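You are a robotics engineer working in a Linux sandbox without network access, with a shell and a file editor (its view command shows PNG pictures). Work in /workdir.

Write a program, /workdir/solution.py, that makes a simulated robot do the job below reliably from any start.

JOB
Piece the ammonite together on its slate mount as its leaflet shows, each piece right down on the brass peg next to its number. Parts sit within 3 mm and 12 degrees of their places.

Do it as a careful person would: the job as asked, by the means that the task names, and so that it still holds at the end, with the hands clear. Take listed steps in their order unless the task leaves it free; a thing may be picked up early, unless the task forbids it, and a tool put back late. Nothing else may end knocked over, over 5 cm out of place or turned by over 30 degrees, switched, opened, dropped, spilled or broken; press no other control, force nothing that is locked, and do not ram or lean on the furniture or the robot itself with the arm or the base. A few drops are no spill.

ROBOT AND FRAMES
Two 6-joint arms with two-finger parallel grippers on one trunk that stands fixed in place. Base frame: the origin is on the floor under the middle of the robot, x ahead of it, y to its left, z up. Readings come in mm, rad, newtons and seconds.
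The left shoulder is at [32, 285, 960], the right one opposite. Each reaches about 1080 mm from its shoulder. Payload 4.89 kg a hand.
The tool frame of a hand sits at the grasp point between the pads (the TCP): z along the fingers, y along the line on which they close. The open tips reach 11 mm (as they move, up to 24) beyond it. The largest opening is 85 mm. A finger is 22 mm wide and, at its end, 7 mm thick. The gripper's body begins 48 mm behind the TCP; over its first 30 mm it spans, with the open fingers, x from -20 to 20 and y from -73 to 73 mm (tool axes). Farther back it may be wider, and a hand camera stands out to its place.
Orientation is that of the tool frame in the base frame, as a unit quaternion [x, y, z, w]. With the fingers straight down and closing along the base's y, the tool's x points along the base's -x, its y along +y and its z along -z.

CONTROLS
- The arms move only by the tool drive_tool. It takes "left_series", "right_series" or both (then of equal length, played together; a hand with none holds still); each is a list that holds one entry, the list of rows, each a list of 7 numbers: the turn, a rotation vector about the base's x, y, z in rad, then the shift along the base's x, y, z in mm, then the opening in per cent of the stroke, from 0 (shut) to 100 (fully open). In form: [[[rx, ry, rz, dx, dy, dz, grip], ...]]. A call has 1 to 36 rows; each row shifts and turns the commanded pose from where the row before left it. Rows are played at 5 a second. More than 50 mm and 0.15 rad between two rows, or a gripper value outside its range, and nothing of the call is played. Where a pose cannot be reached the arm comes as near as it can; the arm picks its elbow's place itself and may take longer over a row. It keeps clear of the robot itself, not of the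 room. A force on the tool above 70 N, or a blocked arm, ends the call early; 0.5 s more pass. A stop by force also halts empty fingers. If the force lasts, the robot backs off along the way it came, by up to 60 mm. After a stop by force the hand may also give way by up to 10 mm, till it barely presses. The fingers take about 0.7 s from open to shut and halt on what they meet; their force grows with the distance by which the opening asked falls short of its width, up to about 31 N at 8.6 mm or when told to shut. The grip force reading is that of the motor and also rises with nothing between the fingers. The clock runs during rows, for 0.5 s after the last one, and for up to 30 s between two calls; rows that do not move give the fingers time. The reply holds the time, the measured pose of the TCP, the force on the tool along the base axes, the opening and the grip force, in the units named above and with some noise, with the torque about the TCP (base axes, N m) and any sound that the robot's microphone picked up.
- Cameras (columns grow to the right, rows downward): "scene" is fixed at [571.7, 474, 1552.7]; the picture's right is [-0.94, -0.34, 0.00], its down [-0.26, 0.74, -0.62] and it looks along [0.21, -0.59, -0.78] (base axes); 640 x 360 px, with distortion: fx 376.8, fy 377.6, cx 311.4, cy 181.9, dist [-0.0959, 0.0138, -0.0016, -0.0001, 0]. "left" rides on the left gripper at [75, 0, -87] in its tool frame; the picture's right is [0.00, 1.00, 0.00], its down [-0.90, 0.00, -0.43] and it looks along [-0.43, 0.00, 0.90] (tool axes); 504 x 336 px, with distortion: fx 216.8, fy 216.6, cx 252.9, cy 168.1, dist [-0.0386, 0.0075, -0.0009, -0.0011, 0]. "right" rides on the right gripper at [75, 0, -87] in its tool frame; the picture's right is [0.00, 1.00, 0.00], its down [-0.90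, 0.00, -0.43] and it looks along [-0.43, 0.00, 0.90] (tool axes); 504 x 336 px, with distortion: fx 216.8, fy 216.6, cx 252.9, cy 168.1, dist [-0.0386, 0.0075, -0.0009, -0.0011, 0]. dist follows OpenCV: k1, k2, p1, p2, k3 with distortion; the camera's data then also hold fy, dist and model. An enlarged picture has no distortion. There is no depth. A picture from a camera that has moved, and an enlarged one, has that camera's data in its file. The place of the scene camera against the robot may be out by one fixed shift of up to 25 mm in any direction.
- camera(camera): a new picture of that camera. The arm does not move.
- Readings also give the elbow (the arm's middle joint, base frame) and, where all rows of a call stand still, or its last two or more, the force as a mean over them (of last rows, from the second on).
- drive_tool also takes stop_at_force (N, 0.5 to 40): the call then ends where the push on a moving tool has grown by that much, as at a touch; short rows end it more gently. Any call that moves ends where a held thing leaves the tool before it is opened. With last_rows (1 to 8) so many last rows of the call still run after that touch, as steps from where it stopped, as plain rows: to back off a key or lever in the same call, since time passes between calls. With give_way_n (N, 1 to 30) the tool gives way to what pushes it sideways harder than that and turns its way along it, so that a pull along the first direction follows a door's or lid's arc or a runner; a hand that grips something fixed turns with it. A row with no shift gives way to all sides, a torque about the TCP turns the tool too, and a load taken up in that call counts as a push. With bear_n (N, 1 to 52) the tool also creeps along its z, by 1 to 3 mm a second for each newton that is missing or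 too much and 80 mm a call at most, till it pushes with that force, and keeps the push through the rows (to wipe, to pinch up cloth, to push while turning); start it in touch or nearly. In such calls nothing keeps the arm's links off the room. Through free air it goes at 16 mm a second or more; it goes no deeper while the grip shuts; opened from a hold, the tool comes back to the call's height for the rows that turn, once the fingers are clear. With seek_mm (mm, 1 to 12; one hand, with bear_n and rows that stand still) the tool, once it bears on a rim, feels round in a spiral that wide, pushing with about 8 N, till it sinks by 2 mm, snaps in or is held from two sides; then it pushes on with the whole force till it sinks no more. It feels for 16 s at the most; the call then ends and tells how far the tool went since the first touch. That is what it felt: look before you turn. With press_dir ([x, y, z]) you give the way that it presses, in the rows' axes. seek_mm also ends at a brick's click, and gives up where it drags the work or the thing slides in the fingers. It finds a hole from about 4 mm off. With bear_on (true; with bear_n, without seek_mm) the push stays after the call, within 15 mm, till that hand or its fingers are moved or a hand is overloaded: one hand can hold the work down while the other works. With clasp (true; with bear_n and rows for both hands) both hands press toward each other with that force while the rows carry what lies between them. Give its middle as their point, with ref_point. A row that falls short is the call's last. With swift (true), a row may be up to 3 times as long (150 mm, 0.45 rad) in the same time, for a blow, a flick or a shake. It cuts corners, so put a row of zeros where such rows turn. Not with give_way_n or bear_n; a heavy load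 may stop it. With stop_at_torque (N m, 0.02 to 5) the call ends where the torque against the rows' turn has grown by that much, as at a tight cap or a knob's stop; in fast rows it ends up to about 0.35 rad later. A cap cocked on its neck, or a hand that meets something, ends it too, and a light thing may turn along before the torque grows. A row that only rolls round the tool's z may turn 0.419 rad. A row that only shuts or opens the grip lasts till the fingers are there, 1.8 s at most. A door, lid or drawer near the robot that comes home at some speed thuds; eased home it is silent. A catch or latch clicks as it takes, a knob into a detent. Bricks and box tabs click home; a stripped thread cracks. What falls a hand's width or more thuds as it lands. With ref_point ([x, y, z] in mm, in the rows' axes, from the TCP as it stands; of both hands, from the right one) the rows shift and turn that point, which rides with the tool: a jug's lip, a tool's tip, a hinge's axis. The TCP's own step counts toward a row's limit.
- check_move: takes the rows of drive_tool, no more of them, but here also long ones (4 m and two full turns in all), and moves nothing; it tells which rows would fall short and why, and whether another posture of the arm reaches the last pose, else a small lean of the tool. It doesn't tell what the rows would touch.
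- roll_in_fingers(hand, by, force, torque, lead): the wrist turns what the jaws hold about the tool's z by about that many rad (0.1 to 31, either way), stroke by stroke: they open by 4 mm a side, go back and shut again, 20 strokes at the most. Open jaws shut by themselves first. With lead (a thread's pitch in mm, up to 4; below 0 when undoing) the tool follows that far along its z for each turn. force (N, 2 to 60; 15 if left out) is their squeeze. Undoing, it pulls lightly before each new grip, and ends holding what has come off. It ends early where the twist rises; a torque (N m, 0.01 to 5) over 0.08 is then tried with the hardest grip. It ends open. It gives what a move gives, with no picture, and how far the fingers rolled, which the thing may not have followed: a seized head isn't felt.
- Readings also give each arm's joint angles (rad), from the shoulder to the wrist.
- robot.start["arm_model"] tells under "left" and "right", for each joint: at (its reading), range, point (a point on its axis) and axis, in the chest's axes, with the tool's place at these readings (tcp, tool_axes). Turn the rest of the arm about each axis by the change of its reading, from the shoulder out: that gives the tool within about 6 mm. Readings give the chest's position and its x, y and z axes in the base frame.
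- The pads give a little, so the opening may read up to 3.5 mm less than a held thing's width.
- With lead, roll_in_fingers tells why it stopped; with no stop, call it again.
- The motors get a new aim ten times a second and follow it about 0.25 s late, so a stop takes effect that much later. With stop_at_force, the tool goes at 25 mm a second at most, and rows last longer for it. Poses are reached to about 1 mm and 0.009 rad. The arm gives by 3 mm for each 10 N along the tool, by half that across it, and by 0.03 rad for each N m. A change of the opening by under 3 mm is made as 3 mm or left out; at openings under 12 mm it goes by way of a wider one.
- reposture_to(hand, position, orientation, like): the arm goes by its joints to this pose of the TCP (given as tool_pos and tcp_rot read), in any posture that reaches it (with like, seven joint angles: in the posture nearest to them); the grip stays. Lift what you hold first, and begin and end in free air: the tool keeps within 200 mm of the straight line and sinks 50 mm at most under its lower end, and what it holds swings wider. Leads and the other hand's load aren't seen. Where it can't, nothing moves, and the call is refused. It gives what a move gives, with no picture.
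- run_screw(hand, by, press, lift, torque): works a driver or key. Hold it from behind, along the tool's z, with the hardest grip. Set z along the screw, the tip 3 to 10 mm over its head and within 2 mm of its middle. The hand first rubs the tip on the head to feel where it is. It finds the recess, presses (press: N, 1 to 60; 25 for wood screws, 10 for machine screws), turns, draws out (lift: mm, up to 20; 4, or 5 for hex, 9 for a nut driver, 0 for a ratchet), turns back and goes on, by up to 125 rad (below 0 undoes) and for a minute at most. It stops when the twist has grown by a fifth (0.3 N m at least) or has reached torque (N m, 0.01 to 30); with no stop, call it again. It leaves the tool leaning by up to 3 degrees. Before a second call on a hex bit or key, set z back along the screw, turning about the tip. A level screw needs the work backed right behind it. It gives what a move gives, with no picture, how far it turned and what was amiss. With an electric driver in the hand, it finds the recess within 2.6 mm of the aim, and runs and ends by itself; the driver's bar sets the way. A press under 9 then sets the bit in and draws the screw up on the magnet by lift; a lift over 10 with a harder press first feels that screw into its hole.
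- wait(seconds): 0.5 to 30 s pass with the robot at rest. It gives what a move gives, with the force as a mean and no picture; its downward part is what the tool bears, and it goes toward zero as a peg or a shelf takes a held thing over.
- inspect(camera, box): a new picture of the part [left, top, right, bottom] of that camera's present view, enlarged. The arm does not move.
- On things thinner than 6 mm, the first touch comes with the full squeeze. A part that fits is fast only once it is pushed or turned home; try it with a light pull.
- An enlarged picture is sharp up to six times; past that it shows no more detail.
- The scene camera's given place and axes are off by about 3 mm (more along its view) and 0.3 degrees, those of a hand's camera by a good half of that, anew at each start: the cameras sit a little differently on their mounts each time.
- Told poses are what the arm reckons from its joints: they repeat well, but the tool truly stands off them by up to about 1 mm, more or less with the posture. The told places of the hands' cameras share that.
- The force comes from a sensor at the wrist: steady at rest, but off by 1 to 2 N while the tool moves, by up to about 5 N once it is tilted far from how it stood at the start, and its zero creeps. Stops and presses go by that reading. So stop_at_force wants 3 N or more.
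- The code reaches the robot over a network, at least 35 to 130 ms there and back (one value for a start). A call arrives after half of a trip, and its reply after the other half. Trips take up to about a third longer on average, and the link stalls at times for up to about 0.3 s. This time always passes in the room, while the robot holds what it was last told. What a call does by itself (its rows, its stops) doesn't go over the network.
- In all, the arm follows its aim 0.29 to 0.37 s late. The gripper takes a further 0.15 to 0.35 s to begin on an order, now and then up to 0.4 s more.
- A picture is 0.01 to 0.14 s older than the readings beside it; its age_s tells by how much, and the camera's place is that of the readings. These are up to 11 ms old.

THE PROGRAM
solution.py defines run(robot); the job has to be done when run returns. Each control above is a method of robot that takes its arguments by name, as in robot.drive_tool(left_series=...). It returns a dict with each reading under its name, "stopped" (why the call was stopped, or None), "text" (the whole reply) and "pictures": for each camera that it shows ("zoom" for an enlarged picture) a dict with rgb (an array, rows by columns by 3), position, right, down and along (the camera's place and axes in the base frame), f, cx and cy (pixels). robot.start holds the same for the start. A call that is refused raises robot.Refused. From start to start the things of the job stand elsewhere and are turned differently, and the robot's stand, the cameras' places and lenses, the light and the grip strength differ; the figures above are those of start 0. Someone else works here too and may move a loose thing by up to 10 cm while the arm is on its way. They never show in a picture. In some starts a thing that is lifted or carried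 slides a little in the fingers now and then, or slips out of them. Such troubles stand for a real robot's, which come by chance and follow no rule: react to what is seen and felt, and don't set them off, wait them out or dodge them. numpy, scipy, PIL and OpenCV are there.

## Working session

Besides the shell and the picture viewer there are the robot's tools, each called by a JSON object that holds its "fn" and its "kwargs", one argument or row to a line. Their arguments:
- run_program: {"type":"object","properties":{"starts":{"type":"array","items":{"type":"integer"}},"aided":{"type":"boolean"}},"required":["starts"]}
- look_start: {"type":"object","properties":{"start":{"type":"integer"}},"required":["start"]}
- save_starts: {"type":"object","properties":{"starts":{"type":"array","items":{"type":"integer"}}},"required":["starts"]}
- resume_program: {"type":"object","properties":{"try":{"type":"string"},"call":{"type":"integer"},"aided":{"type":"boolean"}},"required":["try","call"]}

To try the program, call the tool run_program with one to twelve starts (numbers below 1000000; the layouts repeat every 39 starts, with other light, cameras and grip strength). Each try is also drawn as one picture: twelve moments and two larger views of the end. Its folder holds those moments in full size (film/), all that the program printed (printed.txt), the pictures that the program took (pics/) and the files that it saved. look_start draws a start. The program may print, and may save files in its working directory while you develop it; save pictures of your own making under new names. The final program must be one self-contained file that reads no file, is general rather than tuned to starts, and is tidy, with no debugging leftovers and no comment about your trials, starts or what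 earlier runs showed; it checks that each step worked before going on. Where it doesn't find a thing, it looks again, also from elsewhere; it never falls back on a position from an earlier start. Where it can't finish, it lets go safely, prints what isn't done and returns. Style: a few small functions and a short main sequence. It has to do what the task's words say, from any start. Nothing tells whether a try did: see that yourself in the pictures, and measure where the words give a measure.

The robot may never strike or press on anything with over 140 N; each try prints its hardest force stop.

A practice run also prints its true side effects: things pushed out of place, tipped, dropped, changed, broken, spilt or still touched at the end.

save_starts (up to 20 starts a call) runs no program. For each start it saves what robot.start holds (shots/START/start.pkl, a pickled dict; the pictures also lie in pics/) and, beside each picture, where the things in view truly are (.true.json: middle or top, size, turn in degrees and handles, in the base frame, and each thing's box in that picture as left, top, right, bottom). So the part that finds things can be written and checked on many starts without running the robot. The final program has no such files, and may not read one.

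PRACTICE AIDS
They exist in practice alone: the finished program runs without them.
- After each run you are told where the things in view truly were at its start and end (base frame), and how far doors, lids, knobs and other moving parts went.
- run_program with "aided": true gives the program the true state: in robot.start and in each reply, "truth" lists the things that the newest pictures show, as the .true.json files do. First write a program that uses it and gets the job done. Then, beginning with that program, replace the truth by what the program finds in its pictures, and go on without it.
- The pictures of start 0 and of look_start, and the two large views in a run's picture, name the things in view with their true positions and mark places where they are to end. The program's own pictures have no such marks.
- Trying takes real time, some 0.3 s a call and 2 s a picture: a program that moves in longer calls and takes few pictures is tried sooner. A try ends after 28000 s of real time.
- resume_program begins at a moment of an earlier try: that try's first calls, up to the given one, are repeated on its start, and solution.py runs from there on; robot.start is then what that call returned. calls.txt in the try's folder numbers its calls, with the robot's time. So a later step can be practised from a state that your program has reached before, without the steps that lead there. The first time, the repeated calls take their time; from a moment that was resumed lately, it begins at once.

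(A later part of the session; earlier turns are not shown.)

```bash
cd /workdir; cat runs/007_start19/printed.txt
```

```text
left go [771.  48. 824.] -> [770.9  47.9 823.6] rot err 0.003 reach 699 None 2.8 [-0.2, -0.2, -0.4] 85.2 0.1
wait 3.8 [771.0, 48.2, 823.5] [ 0.  0. -2.] [-0.1, 0.3, 0.4] 85.2 None
wait 4.9 [771.0, 48.2, 823.5] [ 0.  0. -2.] [0.0, 0.1, 0.3] 85.2 None
wait 6.0 [771.0, 48.2, 823.5] [ 0.  0. -2.] [-0.1, 0.1, 0.1] 85.2 None
[0, 0, 0] 7.0 [771.0, 48.2, 823.5] [ 0.  0. -2.] [-0.2, 0.3, 0.2] 85.2 None
   wait 8.1 [771.0, 48.2, 823.5] [ 0.  0. -2.] [-0.1, 0.3, 0.1] 85.2 None
[0.3, 0, 0] 9.0 [771.0, 48.2, 823.5] [ 0.  0. -2.] [-0.2, 0.1, 0.2] 85.2 None
   wait 10.1 [771.0, 48.2, 823.5] [ 0.  0. -2.] [-0.1, 0.3, 0.2] 85.2 None
[0.3, 0, 0] 11.1 [771.6, 48.9, 823.7] [ 0.  0. -2.] [-0.3, 0.1, 0.2] 85.2 None
   wait 12.2 [771.6, 48.8, 823.7] [ 0.  0. -2.] [-0.5, 0.0, 0.0] 85.2 None
[0.3, 0, 0] 13.1 [772.4, 47.9, 823.5] [ 0.  0. -2.] [-0.5, 0.2, 0.0] 85.2 None
   wait 14.2 [772.4, 48.0, 823.5] [ 0.  0. -2.] [-0.4, 0.0, 0.1] 85.2 None
[-0.3, 0, 0] 15.2 [772.4, 48.0, 823.4] [ 0.  0. -2.] [-0.5, -0.1, 0.3] 85.2 None
   wait 16.3 [772.4, 48.0, 823.4] [ 0.  0. -2.] [-0.4, 0.1, 0.3] 85.2 None
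[-0.3, 0, 0] 17.2 [772.4, 48.0, 823.5] [ 0.  0. -2.] [-0.6, 0.1, 0.3] 85.2 None
   wait 18.3 [772.4, 48.0, 823.4] [ 0.  0. -2.] [-0.6, 0.0, 0.3] 85.2 None
[-0.3, 0, 0] 19.3 [771.5, 48.7, 823.4] [ 0.  0. -2.] [-0.4, 0.2, 0.1] 85.2 None
   wait 20.4 [771.1, 48.2, 823.5] [ 0.  0. -2.] [-0.3, -0.3, 0.4] 85.2 None
[0, 1, 0] 21.3 [771.9, 48.9, 823.4] [ 0.  0. -2.] [-0.4, 0.0, 0.2] 85.2 None
   wait 22.4 [771.8, 48.8, 823.4] [ 0.  0. -2.] [-0.5, -0.1, 0.0] 85.2 None
[0, 1, 0] 23.4 [771.9, 50.4, 823.7] [ 0.  0. -2.] [-0.5, -0.1, 0.4] 85.2 None
   wait 24.5 [771.9, 50.4, 823.6] [ 0.  0. -2.] [-0.4, -0.2, 0.1] 85.2 None
[0, -1, 0] 25.4 [770.8, 49.6, 823.6] [ 0.  0. -2.] [-0.1, -0.3, 0.1] 85.2 None
   wait 26.5 [770.9, 49.7, 823.6] [ 0.  0. -2.] [-0.1, -0.2, 0.2] 85.2 None
[0, -1, 0] 27.5 [771.4, 49.0, 823.6] [ 0.  0. -2.] [-0.3, 0.0, 0.0] 85.2 None
   wait 28.6 [771.4, 49.1, 823.6] [ 0.  0. -2.] [-0.4, 0.0, 0.2] 85.2 None
[0, 0, -5] 29.5 [770.7, 48.2, 818.4] [ 0.  0. -2.] [-0.4, -0.2, 0.3] 85.2 None
   wait 30.6 [770.7, 48.3, 818.6] [ 0.  0. -2.] [-0.4, 0.1, 0.1] 85.2 None
[0, 0, -5] 31.6 [770.7, 48.2, 813.3] [ 0.  0. -2.] [-0.2, -0.2, -0.1] 85.2 None
   wait 32.7 [770.7, 48.2, 813.5] [ 0.  0. -2.] [-0.2, -0.3, 0.1] 85.2 None
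[0, 0, 10] 33.6 [770.6, 48.3, 823.9] [ 0.  0. -2.] [-0.5, -0.2, -0.3] 85.2 None
   wait 34.7 [770.6, 48.3, 823.8] [ 0.  0. -2.] [0.0, -0.2, 0.0] 85.2 None
[0, 0, 0] 35.7 [770.6, 48.3, 823.9] [ 0.  0. -2.] [-0.4, -0.1, -0.3] 85.2 None
   wait 36.8 [770.6, 48.3, 823.9] [ 0.  0. -2.] [-0.2, 0.2, -0.2] 85.2 None
[0, 0, 0] 37.7 [770.6, 48.3, 823.9] [ 0.  0. -2.] [0.1, -0.1, -0.3] 85.2 None
   wait 38.8 [770.6, 48.3, 823.9] [ 0.  0. -2.] [-0.3, 0.1, -0.3] 85.2 None
[0.005, 0, 0] 39.8 [770.6, 48.3, 823.9] [ 0.  0. -2.] [-0.1, -0.1, -0.3] 85.2 None
[0.005, 0, 0] 40.8 [771.5, 48.9, 823.7] [12. -2. -2.] [-0.2, -0.1, 0.1] 85.2 None
[-0.01, 0, 0] 41.7 [771.3, 48.8, 823.5] [ 0.  0. -2.] [-0.2, -0.3, -0.4] 85.2 None
[0, 0, 0.01] 42.7 [771.3, 48.7, 823.6] [0. 0. 6.] [-0.3, -0.5, -0.2] 85.2 None
[0, 0, -0.01] 43.6 [771.3, 48.7, 823.6] [ 0.  0. -2.] [-0.1, -0.3, -0.3] 85.2 None
left go [751. -57. 804.] -> [750.7 -57.2 803.9] rot err 0.006 reach 734 None 48.4 [0.1, 0.5, 0.0] 0.0 24.6
left go [750.7 -57.2 763.9] -> [751.2 -57.5 781.7] rot err 0.000 reach 731 stopped in row 14 (left hand): the force on the tool changed by as much as was asked; the commanded pose now lies on the row's line, as far along as the tool got 52.1 [0.1, 0.1, 0.9] 0.0 25.4
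rest 53.2 [751.1, -57.6, 781.7] [   2.2   -0.  1576.5] [-0.3, 0.2, 0.7] 0.0 None
left go [751. -57. 804.] -> [750.7 -57.4 804.2] rot err 0.007 reach 734 None 54.5 [-0.3, 0.1, -0.4] 20.9 0.1
left go [750.7 -57.4 764.2] -> [750.8 -57.2 781.8] rot err 0.000 reach 729 stopped in row 14 (left hand): the force on the tool changed by as much as was asked; the commanded pose now lies on the row's line, as far along as the tool got 57.9 [-0.4, 0.1, 1.2] 20.9 0.0
rest 59.0 [750.8, -57.2, 781.8] [  -6.7    2.2 1568. ] [-0.1, 0.2, 0.1] 20.9 None
left go [751. -57. 804.] -> [751.3 -56.4 804.3] rot err 0.005 reach 734 None 60.4 [-0.3, 0.1, -0.4] 37.9 0.0
left go [751.3 -56.4 764.3] -> [751.5 -56.4 780.5] rot err 0.003 reach 731 stopped in row 15 (left hand): the force on the tool changed by as much as was asked; the commanded pose now lies on the row's line, as far along as the tool got 63.9 [0.2, 0.4, 0.9] 37.9 0.3
rest 65.0 [751.4, -56.4, 780.5] [   2.2    0.  1568. ] [-0.6, 0.2, 0.8] 37.9 None
left go [751. -57. 804.] -> [750.3 -56.9 804. ] rot err 0.007 reach 734 None 66.3 [-0.4, 0.1, -0.1] 55.9 0.1
left go [750.3 -56.9 764. ] -> [750.6 -57.4 777.6] rot err 0.003 reach 731 stopped in row 16 (left hand): the force on the tool changed by as much as was asked; the commanded pose now lies on the row's line, as far along as the tool got 70.2 [-0.4, 0.3, 1.5] 55.9 0.4
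rest 71.3 [750.6, -57.4, 777.6] [   2.2   -0.  1576.5] [-0.1, 0.3, 0.9] 55.9 None
left go [751. -57. 804.] -> [750.8 -56.8 803.7] rot err 0.003 reach 734 None 72.7 [-0.2, 0.3, -0.4] 84.7 0.1
left go [750.8 -56.8 763.7] -> [751.2 -57.2 768.6] rot err 0.000 reach 730 stopped in row 20 (left hand): the force on the tool changed by as much as was asked; the commanded pose now lies on the row's line, as far along as the tool got 77.4 [0.0, -0.1, 1.5] 85.2 0.2
rest 78.5 [751.2, -57.2, 768.7] [   0.    0. 1568.] [-0.2, -0.1, 0.7] 85.2 None
clock: 77.4
left_tool_pos: [751.2, -57.2, 768.6]
left_tcp_rot: [-0.706, 0.708, 0.0, 0.0]
left_force: [0.0, -0.1, 1.5]
left_ft_torque: [0.0, 0.02, 0.02]
left_grip_width: 85.2
left_grasp_force: 0.2
left_joint angles: [0.443, 1.058, 0.0, 0.927, 1.984, 1.571, 2.011]
left_elbow: [390.9, 254.8, 1168.0]
right_tool_pos: [664.9, -379.4, 1046.3]
right_tcp_rot: [0.0, 1.0, -0.001, 0.0]
right_force: [0.1, -0.2, 0.1]
right_ft_torque: [0.03, 0.01, -0.01]
right_grip_width: 85.2
right_grasp_force: 0.0
right_joint angles: [-0.155, 0.257, 0.0, 1.527, 1.784, 1.573, -0.154]
right_elbow: [168.0, -430.0, 1371.2]
left joints allow a turn about the tool's z of: [5.061, -1.047]
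chest position: [0.1, 0.1, 960.1]
chest axes: [[1.0, 0.0, 0.0], [0.0, 1.0, 0.0], [0.0, 0.0, 1.0]]
stopped in row 20 (left hand): the force on the tool changed by as much as was asked; the commanded pose now lies on the row's line, as far along as the tool got
left go [771.  48. 824.] -> [770.4  48.7 823.2] rot err 0.000 reach 699 None 80.0 [-0.2, 0.0, -0.3] 0.0 24.9
left go [641.  48. 824.] -> [641.3  47.5 824.9] rot err 0.002 reach 586 None 81.6 [0.0, 0.0, -0.1] 0.0 25.2
left go [641.  48. 769.] -> [641.1  48.3 768.9] rot err 0.003 reach 579 None 82.8 [0.2, 0.2, 0.6] 0.0 25.0
left go [676.1  48.3 768.9] -> [653.6  48.5 768.2] rot err 0.003 reach 610 stopped in row 12 (left hand): the force on the tool changed by as much as was asked; the commanded pose now lies on the row's line, as far along as the tool got 85.7 [0.1, -0.2, -0.1] 0.0 24.8
clock: 85.7
left_tool_pos: [653.6, 48.5, 768.2]
left_tcp_rot: [-0.705, 0.709, 0.001, 0.0]
left_force: [0.1, -0.2, -0.1]
left_ft_torque: [0.02, 0.0, 0.01]
left_grip_width: 0.0
left_grasp_force: 24.8
left_joint angles: [0.367, 0.759, 0.0, 1.527, 2.285, 1.573, 1.934]
left_elbow: [331.1, 308.0, 1267.8]
right_tool_pos: [665.0, -379.4, 1046.2]
right_tcp_rot: [0.0, 1.0, -0.001, 0.0]
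right_force: [0.2, 0.2, 0.5]
right_ft_torque: [-0.04, 0.03, -0.01]
right_grip_width: 85.2
right_grasp_force: 0.1
right_joint angles: [-0.155, 0.257, 0.0, 1.527, 1.784, 1.573, -0.154]
right_elbow: [168.0, -430.0, 1371.2]
left joints allow a turn about the tool's z of: [4.887, -1.047]
chest position: [0.2, 0.1, 960.1]
chest axes: [[1.0, 0.0, 0.0], [0.0, 1.0, 0.0], [0.0, 0.0, 1.0]]
stopped in row 12 (left hand): the force on the tool changed by as much as was asked; the commanded pose now lies on the row's line, as far along as the tool got
left go [643.6  48.5 768.2] -> [643.4  48.3 769. ] rot err 0.003 reach 581 None 86.7 [0.0, 0.0, 0.2] 0.0 25.2
left go [643.4  48.3 869. ] -> [642.8  47.9 868.2] rot err 0.005 reach 599 None 88.0 [-0.6, 0.1, -0.6] 0.0 25.0
```

```bash
cd /workdir; ls; ls dev runs; cat dev/common.py
```

```text
dev
pics
runs
shots
solution.py
start0
dev:
common.py
fitlabel.py
fitlabel2.py
fitmount.py
fitpiece.py
io_.py
label.pkl
mont.py
mount.pkl
piece.pkl
piece2.pkl
piece3.pkl

runs:
003_start0
004_start0
005_start25
006_start19
006_start25
007_start19
import numpy as np, pickle, json
from scipy.spatial.transform import Rotation as Rot
DOWN = Rot.from_quat([0,1,0,0])
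def ori(yaw=0, pitch=0):
    return Rot.from_euler('z',yaw,degrees=True)*Rot.from_euler('y',-pitch,degrees=True)*DOWN
def split(R):
    z=R.apply([0,0,1.]); ax=np.cross([0,0,-1.],z); n=np.linalg.norm(ax)
    lean=ax/n*np.arctan2(n,-z[2]) if n>1e-9 else np.zeros(3)
    x=(Rot.from_rotvec(-lean)*R).apply([-1.,0,0])
    return np.arctan2(x[1],x[0]),lean
def join(yaw,lean): return Rot.from_rotvec(lean)*Rot.from_rotvec([0,0,yaw])*DOWN
def wrap(a): return (a+np.pi)%(2*np.pi)-np.pi
def kin(name,p,R):
    s=1 if name=='left' else -1
    z=R.apply([0,0,1.]); W=np.array(p)-242.1*z-[60,420*s,960]
    th=np.arctan2(W[1],W[0])+s*np.arcsin(134/np.hypot(W[0],W[1]))
    n=np.array([-np.sin(th),np.cos(th),0]); a=np.cross(z,n); a/=np.linalg.norm(a)
    W1=W-100*a; W1-=n*(W1@n)
    x=R.apply([-1.,0,0])
    return np.linalg.norm(W1), np.arctan2(np.cross(a,x)@-z,a@x), th
class Arm:
    def __init__(s, robot, name):
        s.robot, s.name = robot, name
        s.read(robot.start); s.grip=100
    def read(s,r):
        s.pos=np.array(r[s.name+'_tool_pos']); s.rot=Rot.from_quat(r[s.name+'_tcp_rot'])
    def yawof(s,p,R):
        y,l=split(R); _,roll,th=kin(s.name,p,R)
        return th+roll+wrap(y-th-roll),l
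    def go(s,pos,rot=None,grip=None,step=40,hold=0,**kw):
        rot = s.rot if rot is None else rot
        if grip is not None: s.grip=grip
        d=np.array(pos,float)-s.pos
        y0,l0=s.yawof(s.pos,s.rot); y1,l1=s.yawof(pos,rot)
        n=int(max(1,np.ceil(np.linalg.norm(d)/step),np.ceil((abs(y1-y0)+np.linalg.norm(l1-l0))/0.14)))
        Rs=[join(y0+(y1-y0)*i/n,l0+(l1-l0)*i/n) for i in range(n+1)]
        rows=[[*map(float,(b*a.inv()).as_rotvec()),*map(float,d/n),s.grip] for a,b in zip(Rs,Rs[1:])]+[[0]*6+[s.grip]]*hold
        while rows:
            r=s.robot.drive_tool(**{s.name+'_series':[rows[:36]]},**kw); rows=rows[36:]
        s.read(r)
        print(s.name,'go',np.round(pos,1),'->',s.pos,'rot err %.3f'%(s.rot*rot.inv()).magnitude(),'reach %.0f'%kin(s.name,pos,rot)[0],r['stopped'],r['clock'],r[s.name+'_force'],r[s.name+'_grip_width'],r[s.name+'_grasp_force'])
        return r
CAM=np.array([75.,0,-87]); ALONG=np.array([-0.4294,0,0.9031])
def lookat(target,yaw,tilt,dist):
    """tool pose with the camera looking at target, tilt deg from vertical toward azimuth yaw"""
    R=ori(yaw,tilt-25.43)
    cam=np.array(target)-R.apply(ALONG)*dist
    return cam-R.apply(CAM),R
def proj(p,X):
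    d=np.array(X,float)-p['position']; z=d@p['along']; x=d@p['right']/z; y=d@p['down']/z
    if 'dist' in p:
        k1,k2,p1,p2,k3=p['dist']; r=x*x+y*y; s=1+k1*r+k2*r*r
        x,y=x*s+2*p1*x*y+p2*(r+2*x*x), y*s+p1*(r+2*y*y)+2*p2*x*y
    return np.stack([p['f']*x+p['cx'],p.get('fy',p['f'])*y+p['cy']],-1)
def zoom(robot,cam,X,half,p=None):
    p=p or robot.camera(camera=cam)['pictures'][cam]
    u=proj(p,X); z=(np.array(X)-p['position'])@p['along']; h=half*p['f']/z
    H,W=p['rgb'].shape[:2]
    box=[int(max(0,u[0]-h*1.5)),int(max(0,u[1]-h)),int(min(W,u[0]+h*1.5)),int(min(H,u[1]+h))]
    return robot.inspect(camera=cam,box=box)
def pieces(r):
    return {[19,20,22,23,24,26,27,29,31,32,34,36,38,39].index(int(t['size'][2]))+1:t for t in r['truth'] if t['name']=='ammonite piece'}
```

```bash
cd /workdir; cat dev/fitmount.py; cat dev/io_.py; cat dev/mont.py
```

```text
import sys; sys.path.insert(0,'/workdir/dev')
from io_ import *
from scipy.optimize import least_squares
from scipy.ndimage import map_coordinates, gaussian_filter1d
px=np.array([(293,324),(283,443),(357,521),(493,523),(578,445),(593,297),(524,195),(366,148),(242,195),(143,349),(150,491),(265,646),(409,700),(606,660),(742,535)],float)
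d=(px-[408,373])*[0.3,-0.3]; th=np.unwrap(np.arctan2(d[:,1],d[:,0])); r=np.hypot(*d.T)
b,la=np.polyfit(th,np.log(r),1); print(np.degrees(th).round(1),b,np.exp(la),np.exp(b*2*np.pi))
def linepts(b,la,th,off):
    t=np.linspace(th[0]+.05,th[-1]-.02,420); r=np.exp(la+b*t)+off
    P=[np.stack([r*np.cos(t),r*np.sin(t)],1)]; T=[np.stack([b*np.cos(t)-np.sin(t),b*np.sin(t)+np.cos(t)],1)]
    for a in th[1:]:
        r=np.exp(la+b*a)*np.linspace(0.58,0.95,16); e=np.array([np.cos(a),np.sin(a)])
        P.append(r[:,None]*e); T.append(np.tile(e,(16,1)))
    P=np.vstack(P);T=np.vstack(T); T/=np.linalg.norm(T,axis=1)[:,None]
    return P,np.stack([-T[:,1],T[:,0]],1)
def adjust(p,x):
    """camera moved by x[:3] (own axes) and turned by x[3:]"""
    A=np.stack([p['right'],p['down'],p['along']],1); U,_,V=np.linalg.svd(A); A=U@V
    q=dict(p); q['position']=p['position']+A@x[:3]; A=A@Rot.from_rotvec(x[3:]/200).as_matrix()
    q['right'],q['down'],q['along']=A.T; return q
def world(P,m):
    c,s=np.cos(m[3]),np.sin(m[3]); z=P[:,2] if P.shape[1]>2 else 0*P[:,0]
    return np.stack([m[0]+c*P[:,0]-s*P[:,1],m[1]+s*P[:,0]+c*P[:,1],m[2]+z],1)
def ridge(p,m,P,N,rng):
    g=p['rgb'].min(2).astype(float); s=np.arange(-rng-1.5,rng+1.5,0.1)
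    X=P[:,None]+N[:,None]*s[None,:,None]; uv=proj(p,world(X.reshape(-1,2),m)).reshape(len(P),-1,2)
    I=map_coordinates(g,[uv[...,1],uv[...,0]],order=3,cval=np.nan,prefilter=False)
    I=gaussian_filter1d(I,3,axis=1); R=np.minimum(I[:,15:-15]-I[:,:-30],I[:,15:-15]-I[:,30:])
    ok=np.isfinite(R).all(1); R=np.nan_to_num(R); I=np.nan_to_num(I)
    C=I[:,15:-15]-(I[:,:-30]+I[:,30:])/2; C[R<12]=0
    j=C.argmax(1).clip(1,C.shape[1]-2); i=np.arange(len(P))
    den=C[i,j-1]-2*C[i,j]+C[i,j+1]; dj=np.where(den<0,(C[i,j-1]-C[i,j+1])/(2*den-1e-9),0).clip(-1,1)
    ok&=R[i,j]>22
    o=s[15+j]+dj*.1
    return ok,proj(p,world(P+N*o[:,None],m))
def backproj(p,uv,m):
    x=(uv-[p['cx'],p['cy']])/p['f']; d=x[:,:1]*p['right']+x[:,1:]*p['down']+p['along']
    X=p['position']+d*((m[2]-p['position'][2])/d[:,2:]); X=X[:,:2]-m[:2]; c,s=np.cos(m[3]),np.sin(m[3])
    return np.stack([c*X[:,0]+s*X[:,1],-s*X[:,0]+c*X[:,1]],1)
if __name__=='__main__':
    V=[];M=[];poses={}
    for ri,s in enumerate((25,19)):
        LOG=pickle.load(open(f'runs/006_start{s}/log.pkl','rb'))
        for t,p in LOG:
            if t[0]=='mount' and 'dist' not in p:
                key=(ri,tuple(t[2])); V.append((ri,ri*2+(t[1]=='right'),poses.setdefault(key,len(poses)),p)); m=t[4]
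        y=np.radians(m['yaw']); M.append([*world(np.array([[-7.5,14.5]]),[*m['centre'],y])[0],y])
    M=np.array(M); nP=len(poses)
    x=np.r_[b,la,0,th[1:-1],th[-1],M.ravel(),np.zeros(24),np.zeros(nP*6)]
    def unpack(x): return x[0],x[1],x[2],np.r_[th[0],x[3:17]],x[17:25].reshape(2,4),x[25:49].reshape(4,6),x[49:].reshape(-1,6)
    for it,rng in enumerate((6,5,3,1.5,1,0.7)):
        b,la,off,T,M_,H,E=unpack(x); P,N=linepts(b,la,T,off)
        obs=[ridge(adjust(p,H[h]+E[e]),M_[ri],P,N,rng) for ri,h,e,p in V]
        nn=[]
        for (ri,h,e,p),(ok,uv) in zip(V,obs):
            q=adjust(p,H[h]+E[e]); a=proj(q,world(P,M_[ri])); t=proj(q,world(P+N[:,::-1]*[.1,-.1],M_[ri]))-a
            nn.append(t[:,::-1]*[1,-1]/np.linalg.norm(t,axis=1)[:,None]*220/p['f'])
        def res(x):
            b,la,off,T,M_,H,E=unpack(x); P,N=linepts(b,la,T,off); o=[]
            for (ri,h,e,p),(ok,uv),n in zip(V,obs,nn):
                r=((uv[ok]-proj(adjust(p,H[h]+E[e]),world(P[ok],M_[ri])))*n[ok]).sum(1)
                o.append(np.sign(r)*np.sqrt(np.log1p((r/(rng/5))**2))*(rng/5)/0.3)
            return np.r_[np.concatenate(o),E.ravel()/(0.4 if it>1 else 0.02),H.ravel()/np.tile([2,2,2,.6,.6,.6],4),(M_[:,3]-M[:,3])/0.005,off/(0.01 if it<3 else 2),(T-th)/(0.003 if it<2 else 0.1)]
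        sol=least_squares(res,x,x_scale='jac',max_nfev=12); x=sol.x
        print(rng,sum(o[0].sum() for o in obs),np.median(abs(sol.fun))*0.15)
    b,la,off,T,M_,H,E=unpack(x); np.set_printoptions(precision=3,suppress=True,linewidth=150)
    print(b,np.exp(b*2*np.pi),np.exp(la),off,np.degrees(T),np.diff(np.degrees(T)),np.exp(la+b*T)); print(M_,np.degrees(M_[:,3]));print(H);print(E)
    pickle.dump((x,V,unpack(x)),open('dev/mount.pkl','wb'))
import json,glob,cv2,numpy as np,sys
sys.path.insert(0,'/workdir/dev')
from common import *
from mont import mont
def load(f):
    f=f.rsplit('.',1)[0] if f.endswith(('.png','.json')) else f
    p=json.load(open(f+'.json'))
    for k in('position','right','down','along','dist'):
        if k in p: p[k]=np.array(p[k],float)
    p['rgb']=cv2.imread(f+'.png')[...,::-1].copy(); p['name']=f
    return p
def ortho(p,c,yaw,half,res):
    g=np.arange(-half,half,res)+res/2
    u,v=np.meshgrid(g,-g)
    cs,sn=np.cos(yaw),np.sin(yaw)
    X=np.stack([c[0]+cs*u-sn*v,c[1]+sn*u+cs*v,np.full_like(u,c[2])],-1)
    q=proj(p,X).astype(np.float32)
    return cv2.remap(p['rgb'],q[...,0],q[...,1],cv2.INTER_LINEAR)
def show(im,f='/tmp/a.png'): cv2.imwrite(f,im[...,::-1] if im.ndim==3 else im)
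import sys,cv2,numpy as np
def mont(ims,cols,scale=1):
    h=max(i.shape[0] for i in ims); w=max(i.shape[1] for i in ims)
    rows=(len(ims)+cols-1)//cols
    o=np.zeros((rows*h,cols*w,3),np.uint8)
    for k,i in enumerate(ims):
        o[k//cols*h:k//cols*h+i.shape[0],k%cols*w:k%cols*w+i.shape[1]]=i
    if scale!=1: o=cv2.resize(o,None,fx=scale,fy=scale,interpolation=cv2.INTER_CUBIC if scale>1 else cv2.INTER_AREA)
    return o
if __name__=='__main__':
    out,cols,scale=sys.argv[1],int(sys.argv[2]),float(sys.argv[3])
    ims=[]
    for f in sys.argv[4:]:
        i=cv2.imread(f); cv2.putText(i,f.split('/')[-1][:-4],(2,12),0,0.4,(0,255,0)); ims.append(i)
    cv2.imwrite(out,mont(ims,cols,scale))
```

```bash
cd /workdir; cat dev/fitpiece.py; cat dev/fitlabel2.py; sed -n '/^def run/,$p' solution.py
```

```text
import sys; sys.path.insert(0,'/workdir/dev')
from io_ import *
import io,contextlib
with contextlib.redirect_stdout(io.StringIO()):
    from fitmount import adjust,world
from scipy.optimize import least_squares
from scipy.ndimage import map_coordinates
from scipy.sparse import lil_matrix
np.set_printoptions(precision=3,suppress=True,linewidth=170)
CUT=np.radians([155,208,250,300,338,384,418,461,493,534,564,602,630,665,695])
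def rout(t): return 108*2**((t-CUT[-1])/2/np.pi)
_,_,(_,_,_,_,_,HE,_)=pickle.load(open('dev/mount.pkl','rb'))
def segment(p):
    f=cv2.GaussianBlur(p['rgb'].astype(np.float32),(0,0),0.7)
    w=f[...,0]-f[...,2]*0.99-(f.min(2)<235)*1.0
    bg=np.percentile(w,15)
    m=(w>0).astype(np.uint8)
    m=cv2.morphologyEx(m,cv2.MORPH_OPEN,np.ones((3,3)))
    cs,_=cv2.findContours(m,cv2.RETR_EXTERNAL,cv2.CHAIN_APPROX_NONE)
    c=max(cs,key=lambda c:cv2.pointPolygonTest(c,(252,166),True))
    o=np.zeros_like(m); cv2.drawContours(o,[c],-1,1,-1)
    # subpixel: strongest colour step along the normal
    c=c[:,0].astype(float); from scipy.ndimage import gaussian_filter1d as gf
    s=gf(c,2.5,axis=0,mode='wrap'); t=np.roll(s,-1,0)-np.roll(s,1,0); t/=np.linalg.norm(t,axis=1)[:,None]+1e-9
    n=t[:,::-1]*[1,-1]; d=np.arange(-5,5.01,.25); Q=s[:,None]+n[:,None]*d[None,:,None]
    I=np.stack([map_coordinates(f[...,i],[Q[...,1],Q[...,0]],order=1,mode='nearest') for i in range(3)],-1)
    g=np.linalg.norm(I[:,4:]-I[:,:-4],axis=2); j=g.argmax(1); e=gf(d[2:-2][j],1,mode='wrap')
    c=s+n*e[:,None]; H,W=m.shape
    ok=(c[:,0]>6)&(c[:,0]<W-7)&(c[:,1]>6)&(c[:,1]<H-7)&(abs(e)<3)
    return c[ok][::3]
def data():
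    V=[]
    for ri,s in enumerate((25,19)):
        for t,p in pickle.load(open(f'runs/006_start{s}/log.pkl','rb')):
            if t[0]!='mount':
                p=adjust(p,HE[ri*2+(t[1]=='right')]); V.append(dict(k=t[0],ri=ri,p=p,truth=t[4],c=segment(p)))
    return V
NAMES='rin rin0 rout0 h0 hb wall n gap amp N ph ainn apow zamp p1 p2 c0 c14 routk'.split()
G0=np.array([.5,.5,-.3,39.5,.55,.55,2.2,.4,0.0,50,0,0,1,1.,0,0,0,0,1])
def surf(k,G,s,t):
    """s along (0..1), t round the profile: -1..0 inner wall, 0..1 dome, 1..2 outer wall"""
    g=dict(zip(NAMES,G)); a0,a1=CUT[k-1],CUT[k]; a0+=g['c0']*(k==1); a1+=g['c14']*(k==14); am=(a0+a1)/2
    a=a0+(a1-a0)*s; ph=np.pi*t.clip(0,1); c,sn=-np.cos(ph),np.sin(ph)
    u=np.sign(c)*abs(c)**(2/g['n']); v=abs(sn)**(2/g['n'])
    R=rout(a); ri=R*g['rin']+g['rin0']; ro=R*g['routk']+g['rout0']; H=g['h0']*(R/108)**g['hb']
    r=(ri+ro)/2+(ro-ri)/2*u
    a=a+g['gap']/r*(1-2*s)
    R=rout(a); ri=R*g['rin']+g['rin0']; ro=R*g['routk']+g['rout0']; H=g['h0']*(R/108)**g['hb']
    rib=g['amp']*(np.cos(g['N']*(a-7.4)+g['ph']+g['p1']*(1-u)+g['p2']*(1-u)**2)-1)*((1+u)/2+1e-9)**g['apow']
    r=(ri+ro)/2+(ro-ri)/2*u*(1+rib)
    z=H*(g['wall']*np.minimum(np.minimum(t+1,2-t),1)+(1-g['wall'])*v*(1+rib*g['zamp']))
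    return np.stack([r*np.cos(a-am)-0.75*rout(am),r*np.sin(a-am),z],-1)
S,T=np.meshgrid(np.linspace(0,1,110),np.r_[np.linspace(-1,0,25)[:-1],np.linspace(0,1,70),np.linspace(1,2,25)[1:]],indexing='ij')
from scipy.spatial import cKDTree
def sil(p,k,G,pose):
    uv=proj(p,world(surf(k,G,S,T).reshape(-1,3),pose)).reshape(*S.shape,2)
    m=np.zeros((p['rgb'].shape[0]*2+200,p['rgb'].shape[1]*2+200),np.uint8); U=np.round((uv*2+100)*8).astype(np.int32)
    for i in range(len(U)-1):
        cv2.fillConvexPoly(m,cv2.convexHull(U[i:i+2].reshape(-1,2)),1,shift=3)
    c=max(cv2.findContours(m,cv2.RETR_EXTERNAL,cv2.CHAIN_APPROX_NONE)[0],key=len)[:,0]
    return uv,(c-100)/2.
def match(v,G,pose,e):
    from scipy.ndimage import gaussian_filter1d as gf
    p=adjust(v['p'],e); uv,c=sil(p,v['k'],G,pose)
    s=gf(c,4,axis=0,mode='wrap'); t=np.roll(s,-1,0)-np.roll(s,1,0); t/=np.linalg.norm(t,axis=1)[:,None]+1e-9; n=t[:,::-1]*[-1,1]
    _,j=cKDTree(c).query(v['c']); n=n[j]; F=uv.reshape(-1,2)
    # add the straight bottom edges of the cut faces
    _,ii=cKDTree(F).query(c[j],k=6); best=((F[ii]*n[:,None]).sum(2)).argmax(1); i=ii[np.arange(len(j)),best]
    far=np.linalg.norm(F[i]-c[j],axis=1)>2.5
    sa,ta=S.ravel()[i],T.ravel()[i]; tb=ta.copy(); w=np.zeros(len(j))
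    for q in np.where(far)[0]:
        cand=[]
        for end in (0,-1):
            a,b=uv[end,0],uv[end,-1]; f=np.clip((c[j[q]]-a)@(b-a)/((b-a)@(b-a)),0,1); cand.append((np.linalg.norm(a+f*(b-a)-c[j[q]]),-end,f))
        d,en,f=min(cand)
        if d<1.5: sa[q],ta[q],tb[q],w[q]=en,-1,2,f
    return sa,ta,tb,w,n
def resid(v,m,G,pose,e):
    sa,ta,tb,w,n=m; X=surf(v['k'],G,sa,ta)*(1-w[:,None])+surf(v['k'],G,sa,tb)*w[:,None]
    p=adjust(v['p'],e); return ((v['c']-proj(p,world(X,pose)))*n).sum(1)*200/p['f']
def solve(V,G,PO,E,free,sig,iters=2):
    for _ in range(iters):
        M=[match(v,G,PO[v['ri'],v['k']-1],e) for v,e in zip(V,E)]
        fi=[NAMES.index(f) for f in free]; n=len(fi)+PO.size+E.size; A=np.zeros((n,n)); b=np.zeros(n); allr=[]
        for vi,(v,m) in enumerate(zip(V,M)):
            po=PO[v['ri'],v['k']-1]; x=np.r_[G,po,E[vi]]; f=lambda x:resid(v,m,x[:len(G)],x[len(G):len(G)+4],x[-6:])
            r=f(x); loc=fi+list(range(len(G),len(x))); J=np.stack([(f(x+np.eye(len(x))[i]*1e-4)-r)/1e-4 for i in loc],1)
            o=len(fi)+(v['ri']*14+v['k']-1)*4; idx=list(range(len(fi)))+list(range(o,o+4))+list(range(len(fi)+PO.size+vi*6,len(fi)+PO.size+vi*6+6))
            w=1/(1+(r/sig)**2)/0.25**2; A[np.ix_(idx,idx)]+=J.T@(J*w[:,None]); b[idx]-=J.T@(w*r); allr.append(r); v['r']=r; v['m']=m
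        o=len(fi)+PO.size; i=np.arange(o,n); A[i,i]+=1/.25**2; b[i]-=E.ravel()/.25**2
        i=len(fi)+np.arange(28)*4+2; A[i,i]+=1/.3**2; b[i]-=(PO[...,2].ravel()-740)/.3**2
        d=np.linalg.solve(A+np.eye(n)*1e-3,b); G[fi]+=d[:len(fi)]; PO+=d[len(fi):o].reshape(PO.shape); E+=d[o:].reshape(E.shape)
        print(np.median(abs(np.concatenate(allr))).round(3),{f:round(float(G[i]),4) for f,i in zip(free,fi)},flush=True)
if __name__=='__main__':
    V=data(); PO=np.zeros((2,14,4)); G=G0.copy(); E=np.zeros((len(V),6))
    for v in V: PO[v['ri'],v['k']-1]=[*v['truth']['centre'][:2],740,np.radians(v['truth']['yaw'])]
    P0=PO.copy()
    solve(V,G,PO,E,[],1.5,2)
    solve(V,G,PO,E,'rin rin0 rout0 h0 hb wall n gap'.split(),.5,4)
    print((PO-P0)*[1,1,1,57.3])
    pickle.dump((V,G,PO,E),open('dev/piece.pkl','wb'))
    ims=[]
    for v,e in list(zip(V,E))[::8]:
        p=adjust(v['p'],e); im=p['rgb'].copy(); _,c=sil(p,v['k'],G,PO[v['ri'],v['k']-1])
        cv2.polylines(im,[c.round().astype(np.int32)],True,(0,255,0))
        for q in v['c'].round().astype(int): im[q[1],q[0]]=(255,0,0)
        ims.append(im[:,60:444])
    show(mont(ims,5))
import sys; sys.path.insert(0,'/workdir/dev')
from fitpiece import *
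from scipy.ndimage import gaussian_filter1d as gf
V,G,PO,E,Q0=pickle.load(open('dev/piece3.pkl','rb'))
CUT=CUT.copy(); CUT[0]=np.radians(156)
def lab(k,q,x,y):
    am=(CUT[k-1]+CUT[k])/2; rc=0.75*rout(am); d=(y*q[6]+q[1])/rc; gr=2**(d/2/np.pi); r=(rc+x+q[0])*gr
    return np.stack([r*np.cos(d)-rc,r*np.sin(d),(q[2]+q[3]*x+q[5]*x*x)*gr**0.77+q[4]*y],-1)
if __name__=='__main__':
  a=np.linspace(0,2*np.pi,60,endpoint=False); Q=[]; tex=[]; dbg=[]
  for k in range(1,15):
    vs=[(adjust(v['p'],e),PO[v['ri'],k-1]) for v,e in zip(V,E) if v['k']==k]
    H=surf(k,G,np.array(.5),np.array(.5))[2]; q=np.array([0,0,Q0[k-1,2],0,0,Q0[k-1,5],1,min(9,Q0[k-1,7]*1.06)])
    for rng in (1,.8,.5,.3):
        obs=[]
        for p,po in vs:
            s=np.arange(-rng-.2,rng+.2,.02); r=q[7]+s
            uv=proj(p,world(lab(k,q,r*np.cos(a)[:,None],r*np.sin(a)[:,None]).reshape(-1,3),po)).reshape(60,-1,2)
            I=map_coordinates(p['rgb'][...,2].astype(float),[uv[...,1],uv[...,0]],order=1); g=I[:,:-20]-I[:,20:]
            g=gf(g,4,axis=1); j=g.argmax(1); ok=g.max(1)>15; i=np.arange(60); t=np.roll(uv[:,len(s)//2],1,0)-np.roll(uv[:,len(s)//2],-1,0)
            obs.append((ok,uv[i,j+10],t[:,::-1]*[1,-1]/np.linalg.norm(t,axis=1)[:,None]*200/p['f']))
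        def res(q): return np.concatenate([((uv-proj(p,world(lab(k,q,q[7]*np.cos(a),q[7]*np.sin(a)),po)))*n).sum(1)[ok] for (p,po),(ok,uv,n) in zip(vs,obs)])
        sol=least_squares(res,q,loss='cauchy',f_scale=rng/6); q=sol.x
    am=(CUT[k-1]+CUT[k])/2
    print(k,'R %.2f H %.2f'%(rout(am),H),q*[1,1,1,1,1,100,1,1],np.median(abs(sol.fun)).round(3),'%.3f %.3f %.3f'%(q[2]/(rout(am)/108)**.77,q[5]*rout(am)**2/q[2],q[7]/rout(am))); Q.append(q)
    g=(np.arange(160)-79.5)/80*q[7]*1.1; y,x=np.meshgrid(g,g); t=[]
    for p,po in vs:
        d=p['position']-po[:3]
        if d[2]/np.linalg.norm(d)<.85: continue
        uv=proj(p,world(lab(k,q,x,y).reshape(-1,3),po)).reshape(160,160,2).astype(np.float32); I=cv2.remap(p['rgb'],uv[...,0],uv[...,1],cv2.INTER_CUBIC).astype(float)
        t.append(I)
    tex.append(np.mean(t,0).astype(np.uint8))
  pickle.dump((np.array(Q),tex),open('dev/label.pkl','wb'))
  show(mont(tex,7,1.6))
def run(robot):
    L=Arm(robot,'left')
    m=[t for t in robot.start['truth'] if t['name']=='slate mount'][0]
    c=np.array(m['centre'])
    L.go(c+[0,0,70],ori(0),hold=0)
    def show(tag,r): print(tag,r['clock'],r['left_tool_pos'],np.round((Rot.from_quat(r['left_tcp_rot'])*DOWN.inv()).as_rotvec()*1000,1),r['left_force'],r['left_grip_width'],r['stopped'])
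    for i in range(3): show('wait',robot.wait(seconds=0.5))
    for d in ([0,0,0],[.3,0,0],[.3,0,0],[.3,0,0],[-.3,0,0],[-.3,0,0],[-.3,0,0],[0,1,0],[0,1,0],[0,-1,0],[0,-1,0],[0,0,-5],[0,0,-5],[0,0,10],[0,0,0],[0,0,0]):
        show(d,robot.drive_tool(left_series=[[[0,0,0,*d,100]]])); show('   wait',robot.wait(seconds=0.5))
    for d in ([.005,0,0],[.005,0,0],[-.01,0,0],[0,0,.01],[0,0,-.01]):
        show(d,robot.drive_tool(left_series=[[[*d,0,0,0,100]]]))
    L.read(robot.wait(seconds=.5))
    for g in (0,25,45,65,100):
        L.go(c+[-20,-105,50],ori(90),grip=g,hold=2)
        r=L.go(L.pos+[0,0,-40],step=2,stop_at_force=4); show('rest',robot.wait(seconds=.5))
    print(r['text'])
    L.go(c+[0,0,70],grip=0); L.go(c+[-130,0,70]); L.go(c+[-130,0,15])
    r=L.go(L.pos+[35,0,0],step=2,stop_at_force=30); print(r['text'])
    L.go(L.pos+[-10,0,0]); L.go(L.pos+[0,0,100])
```

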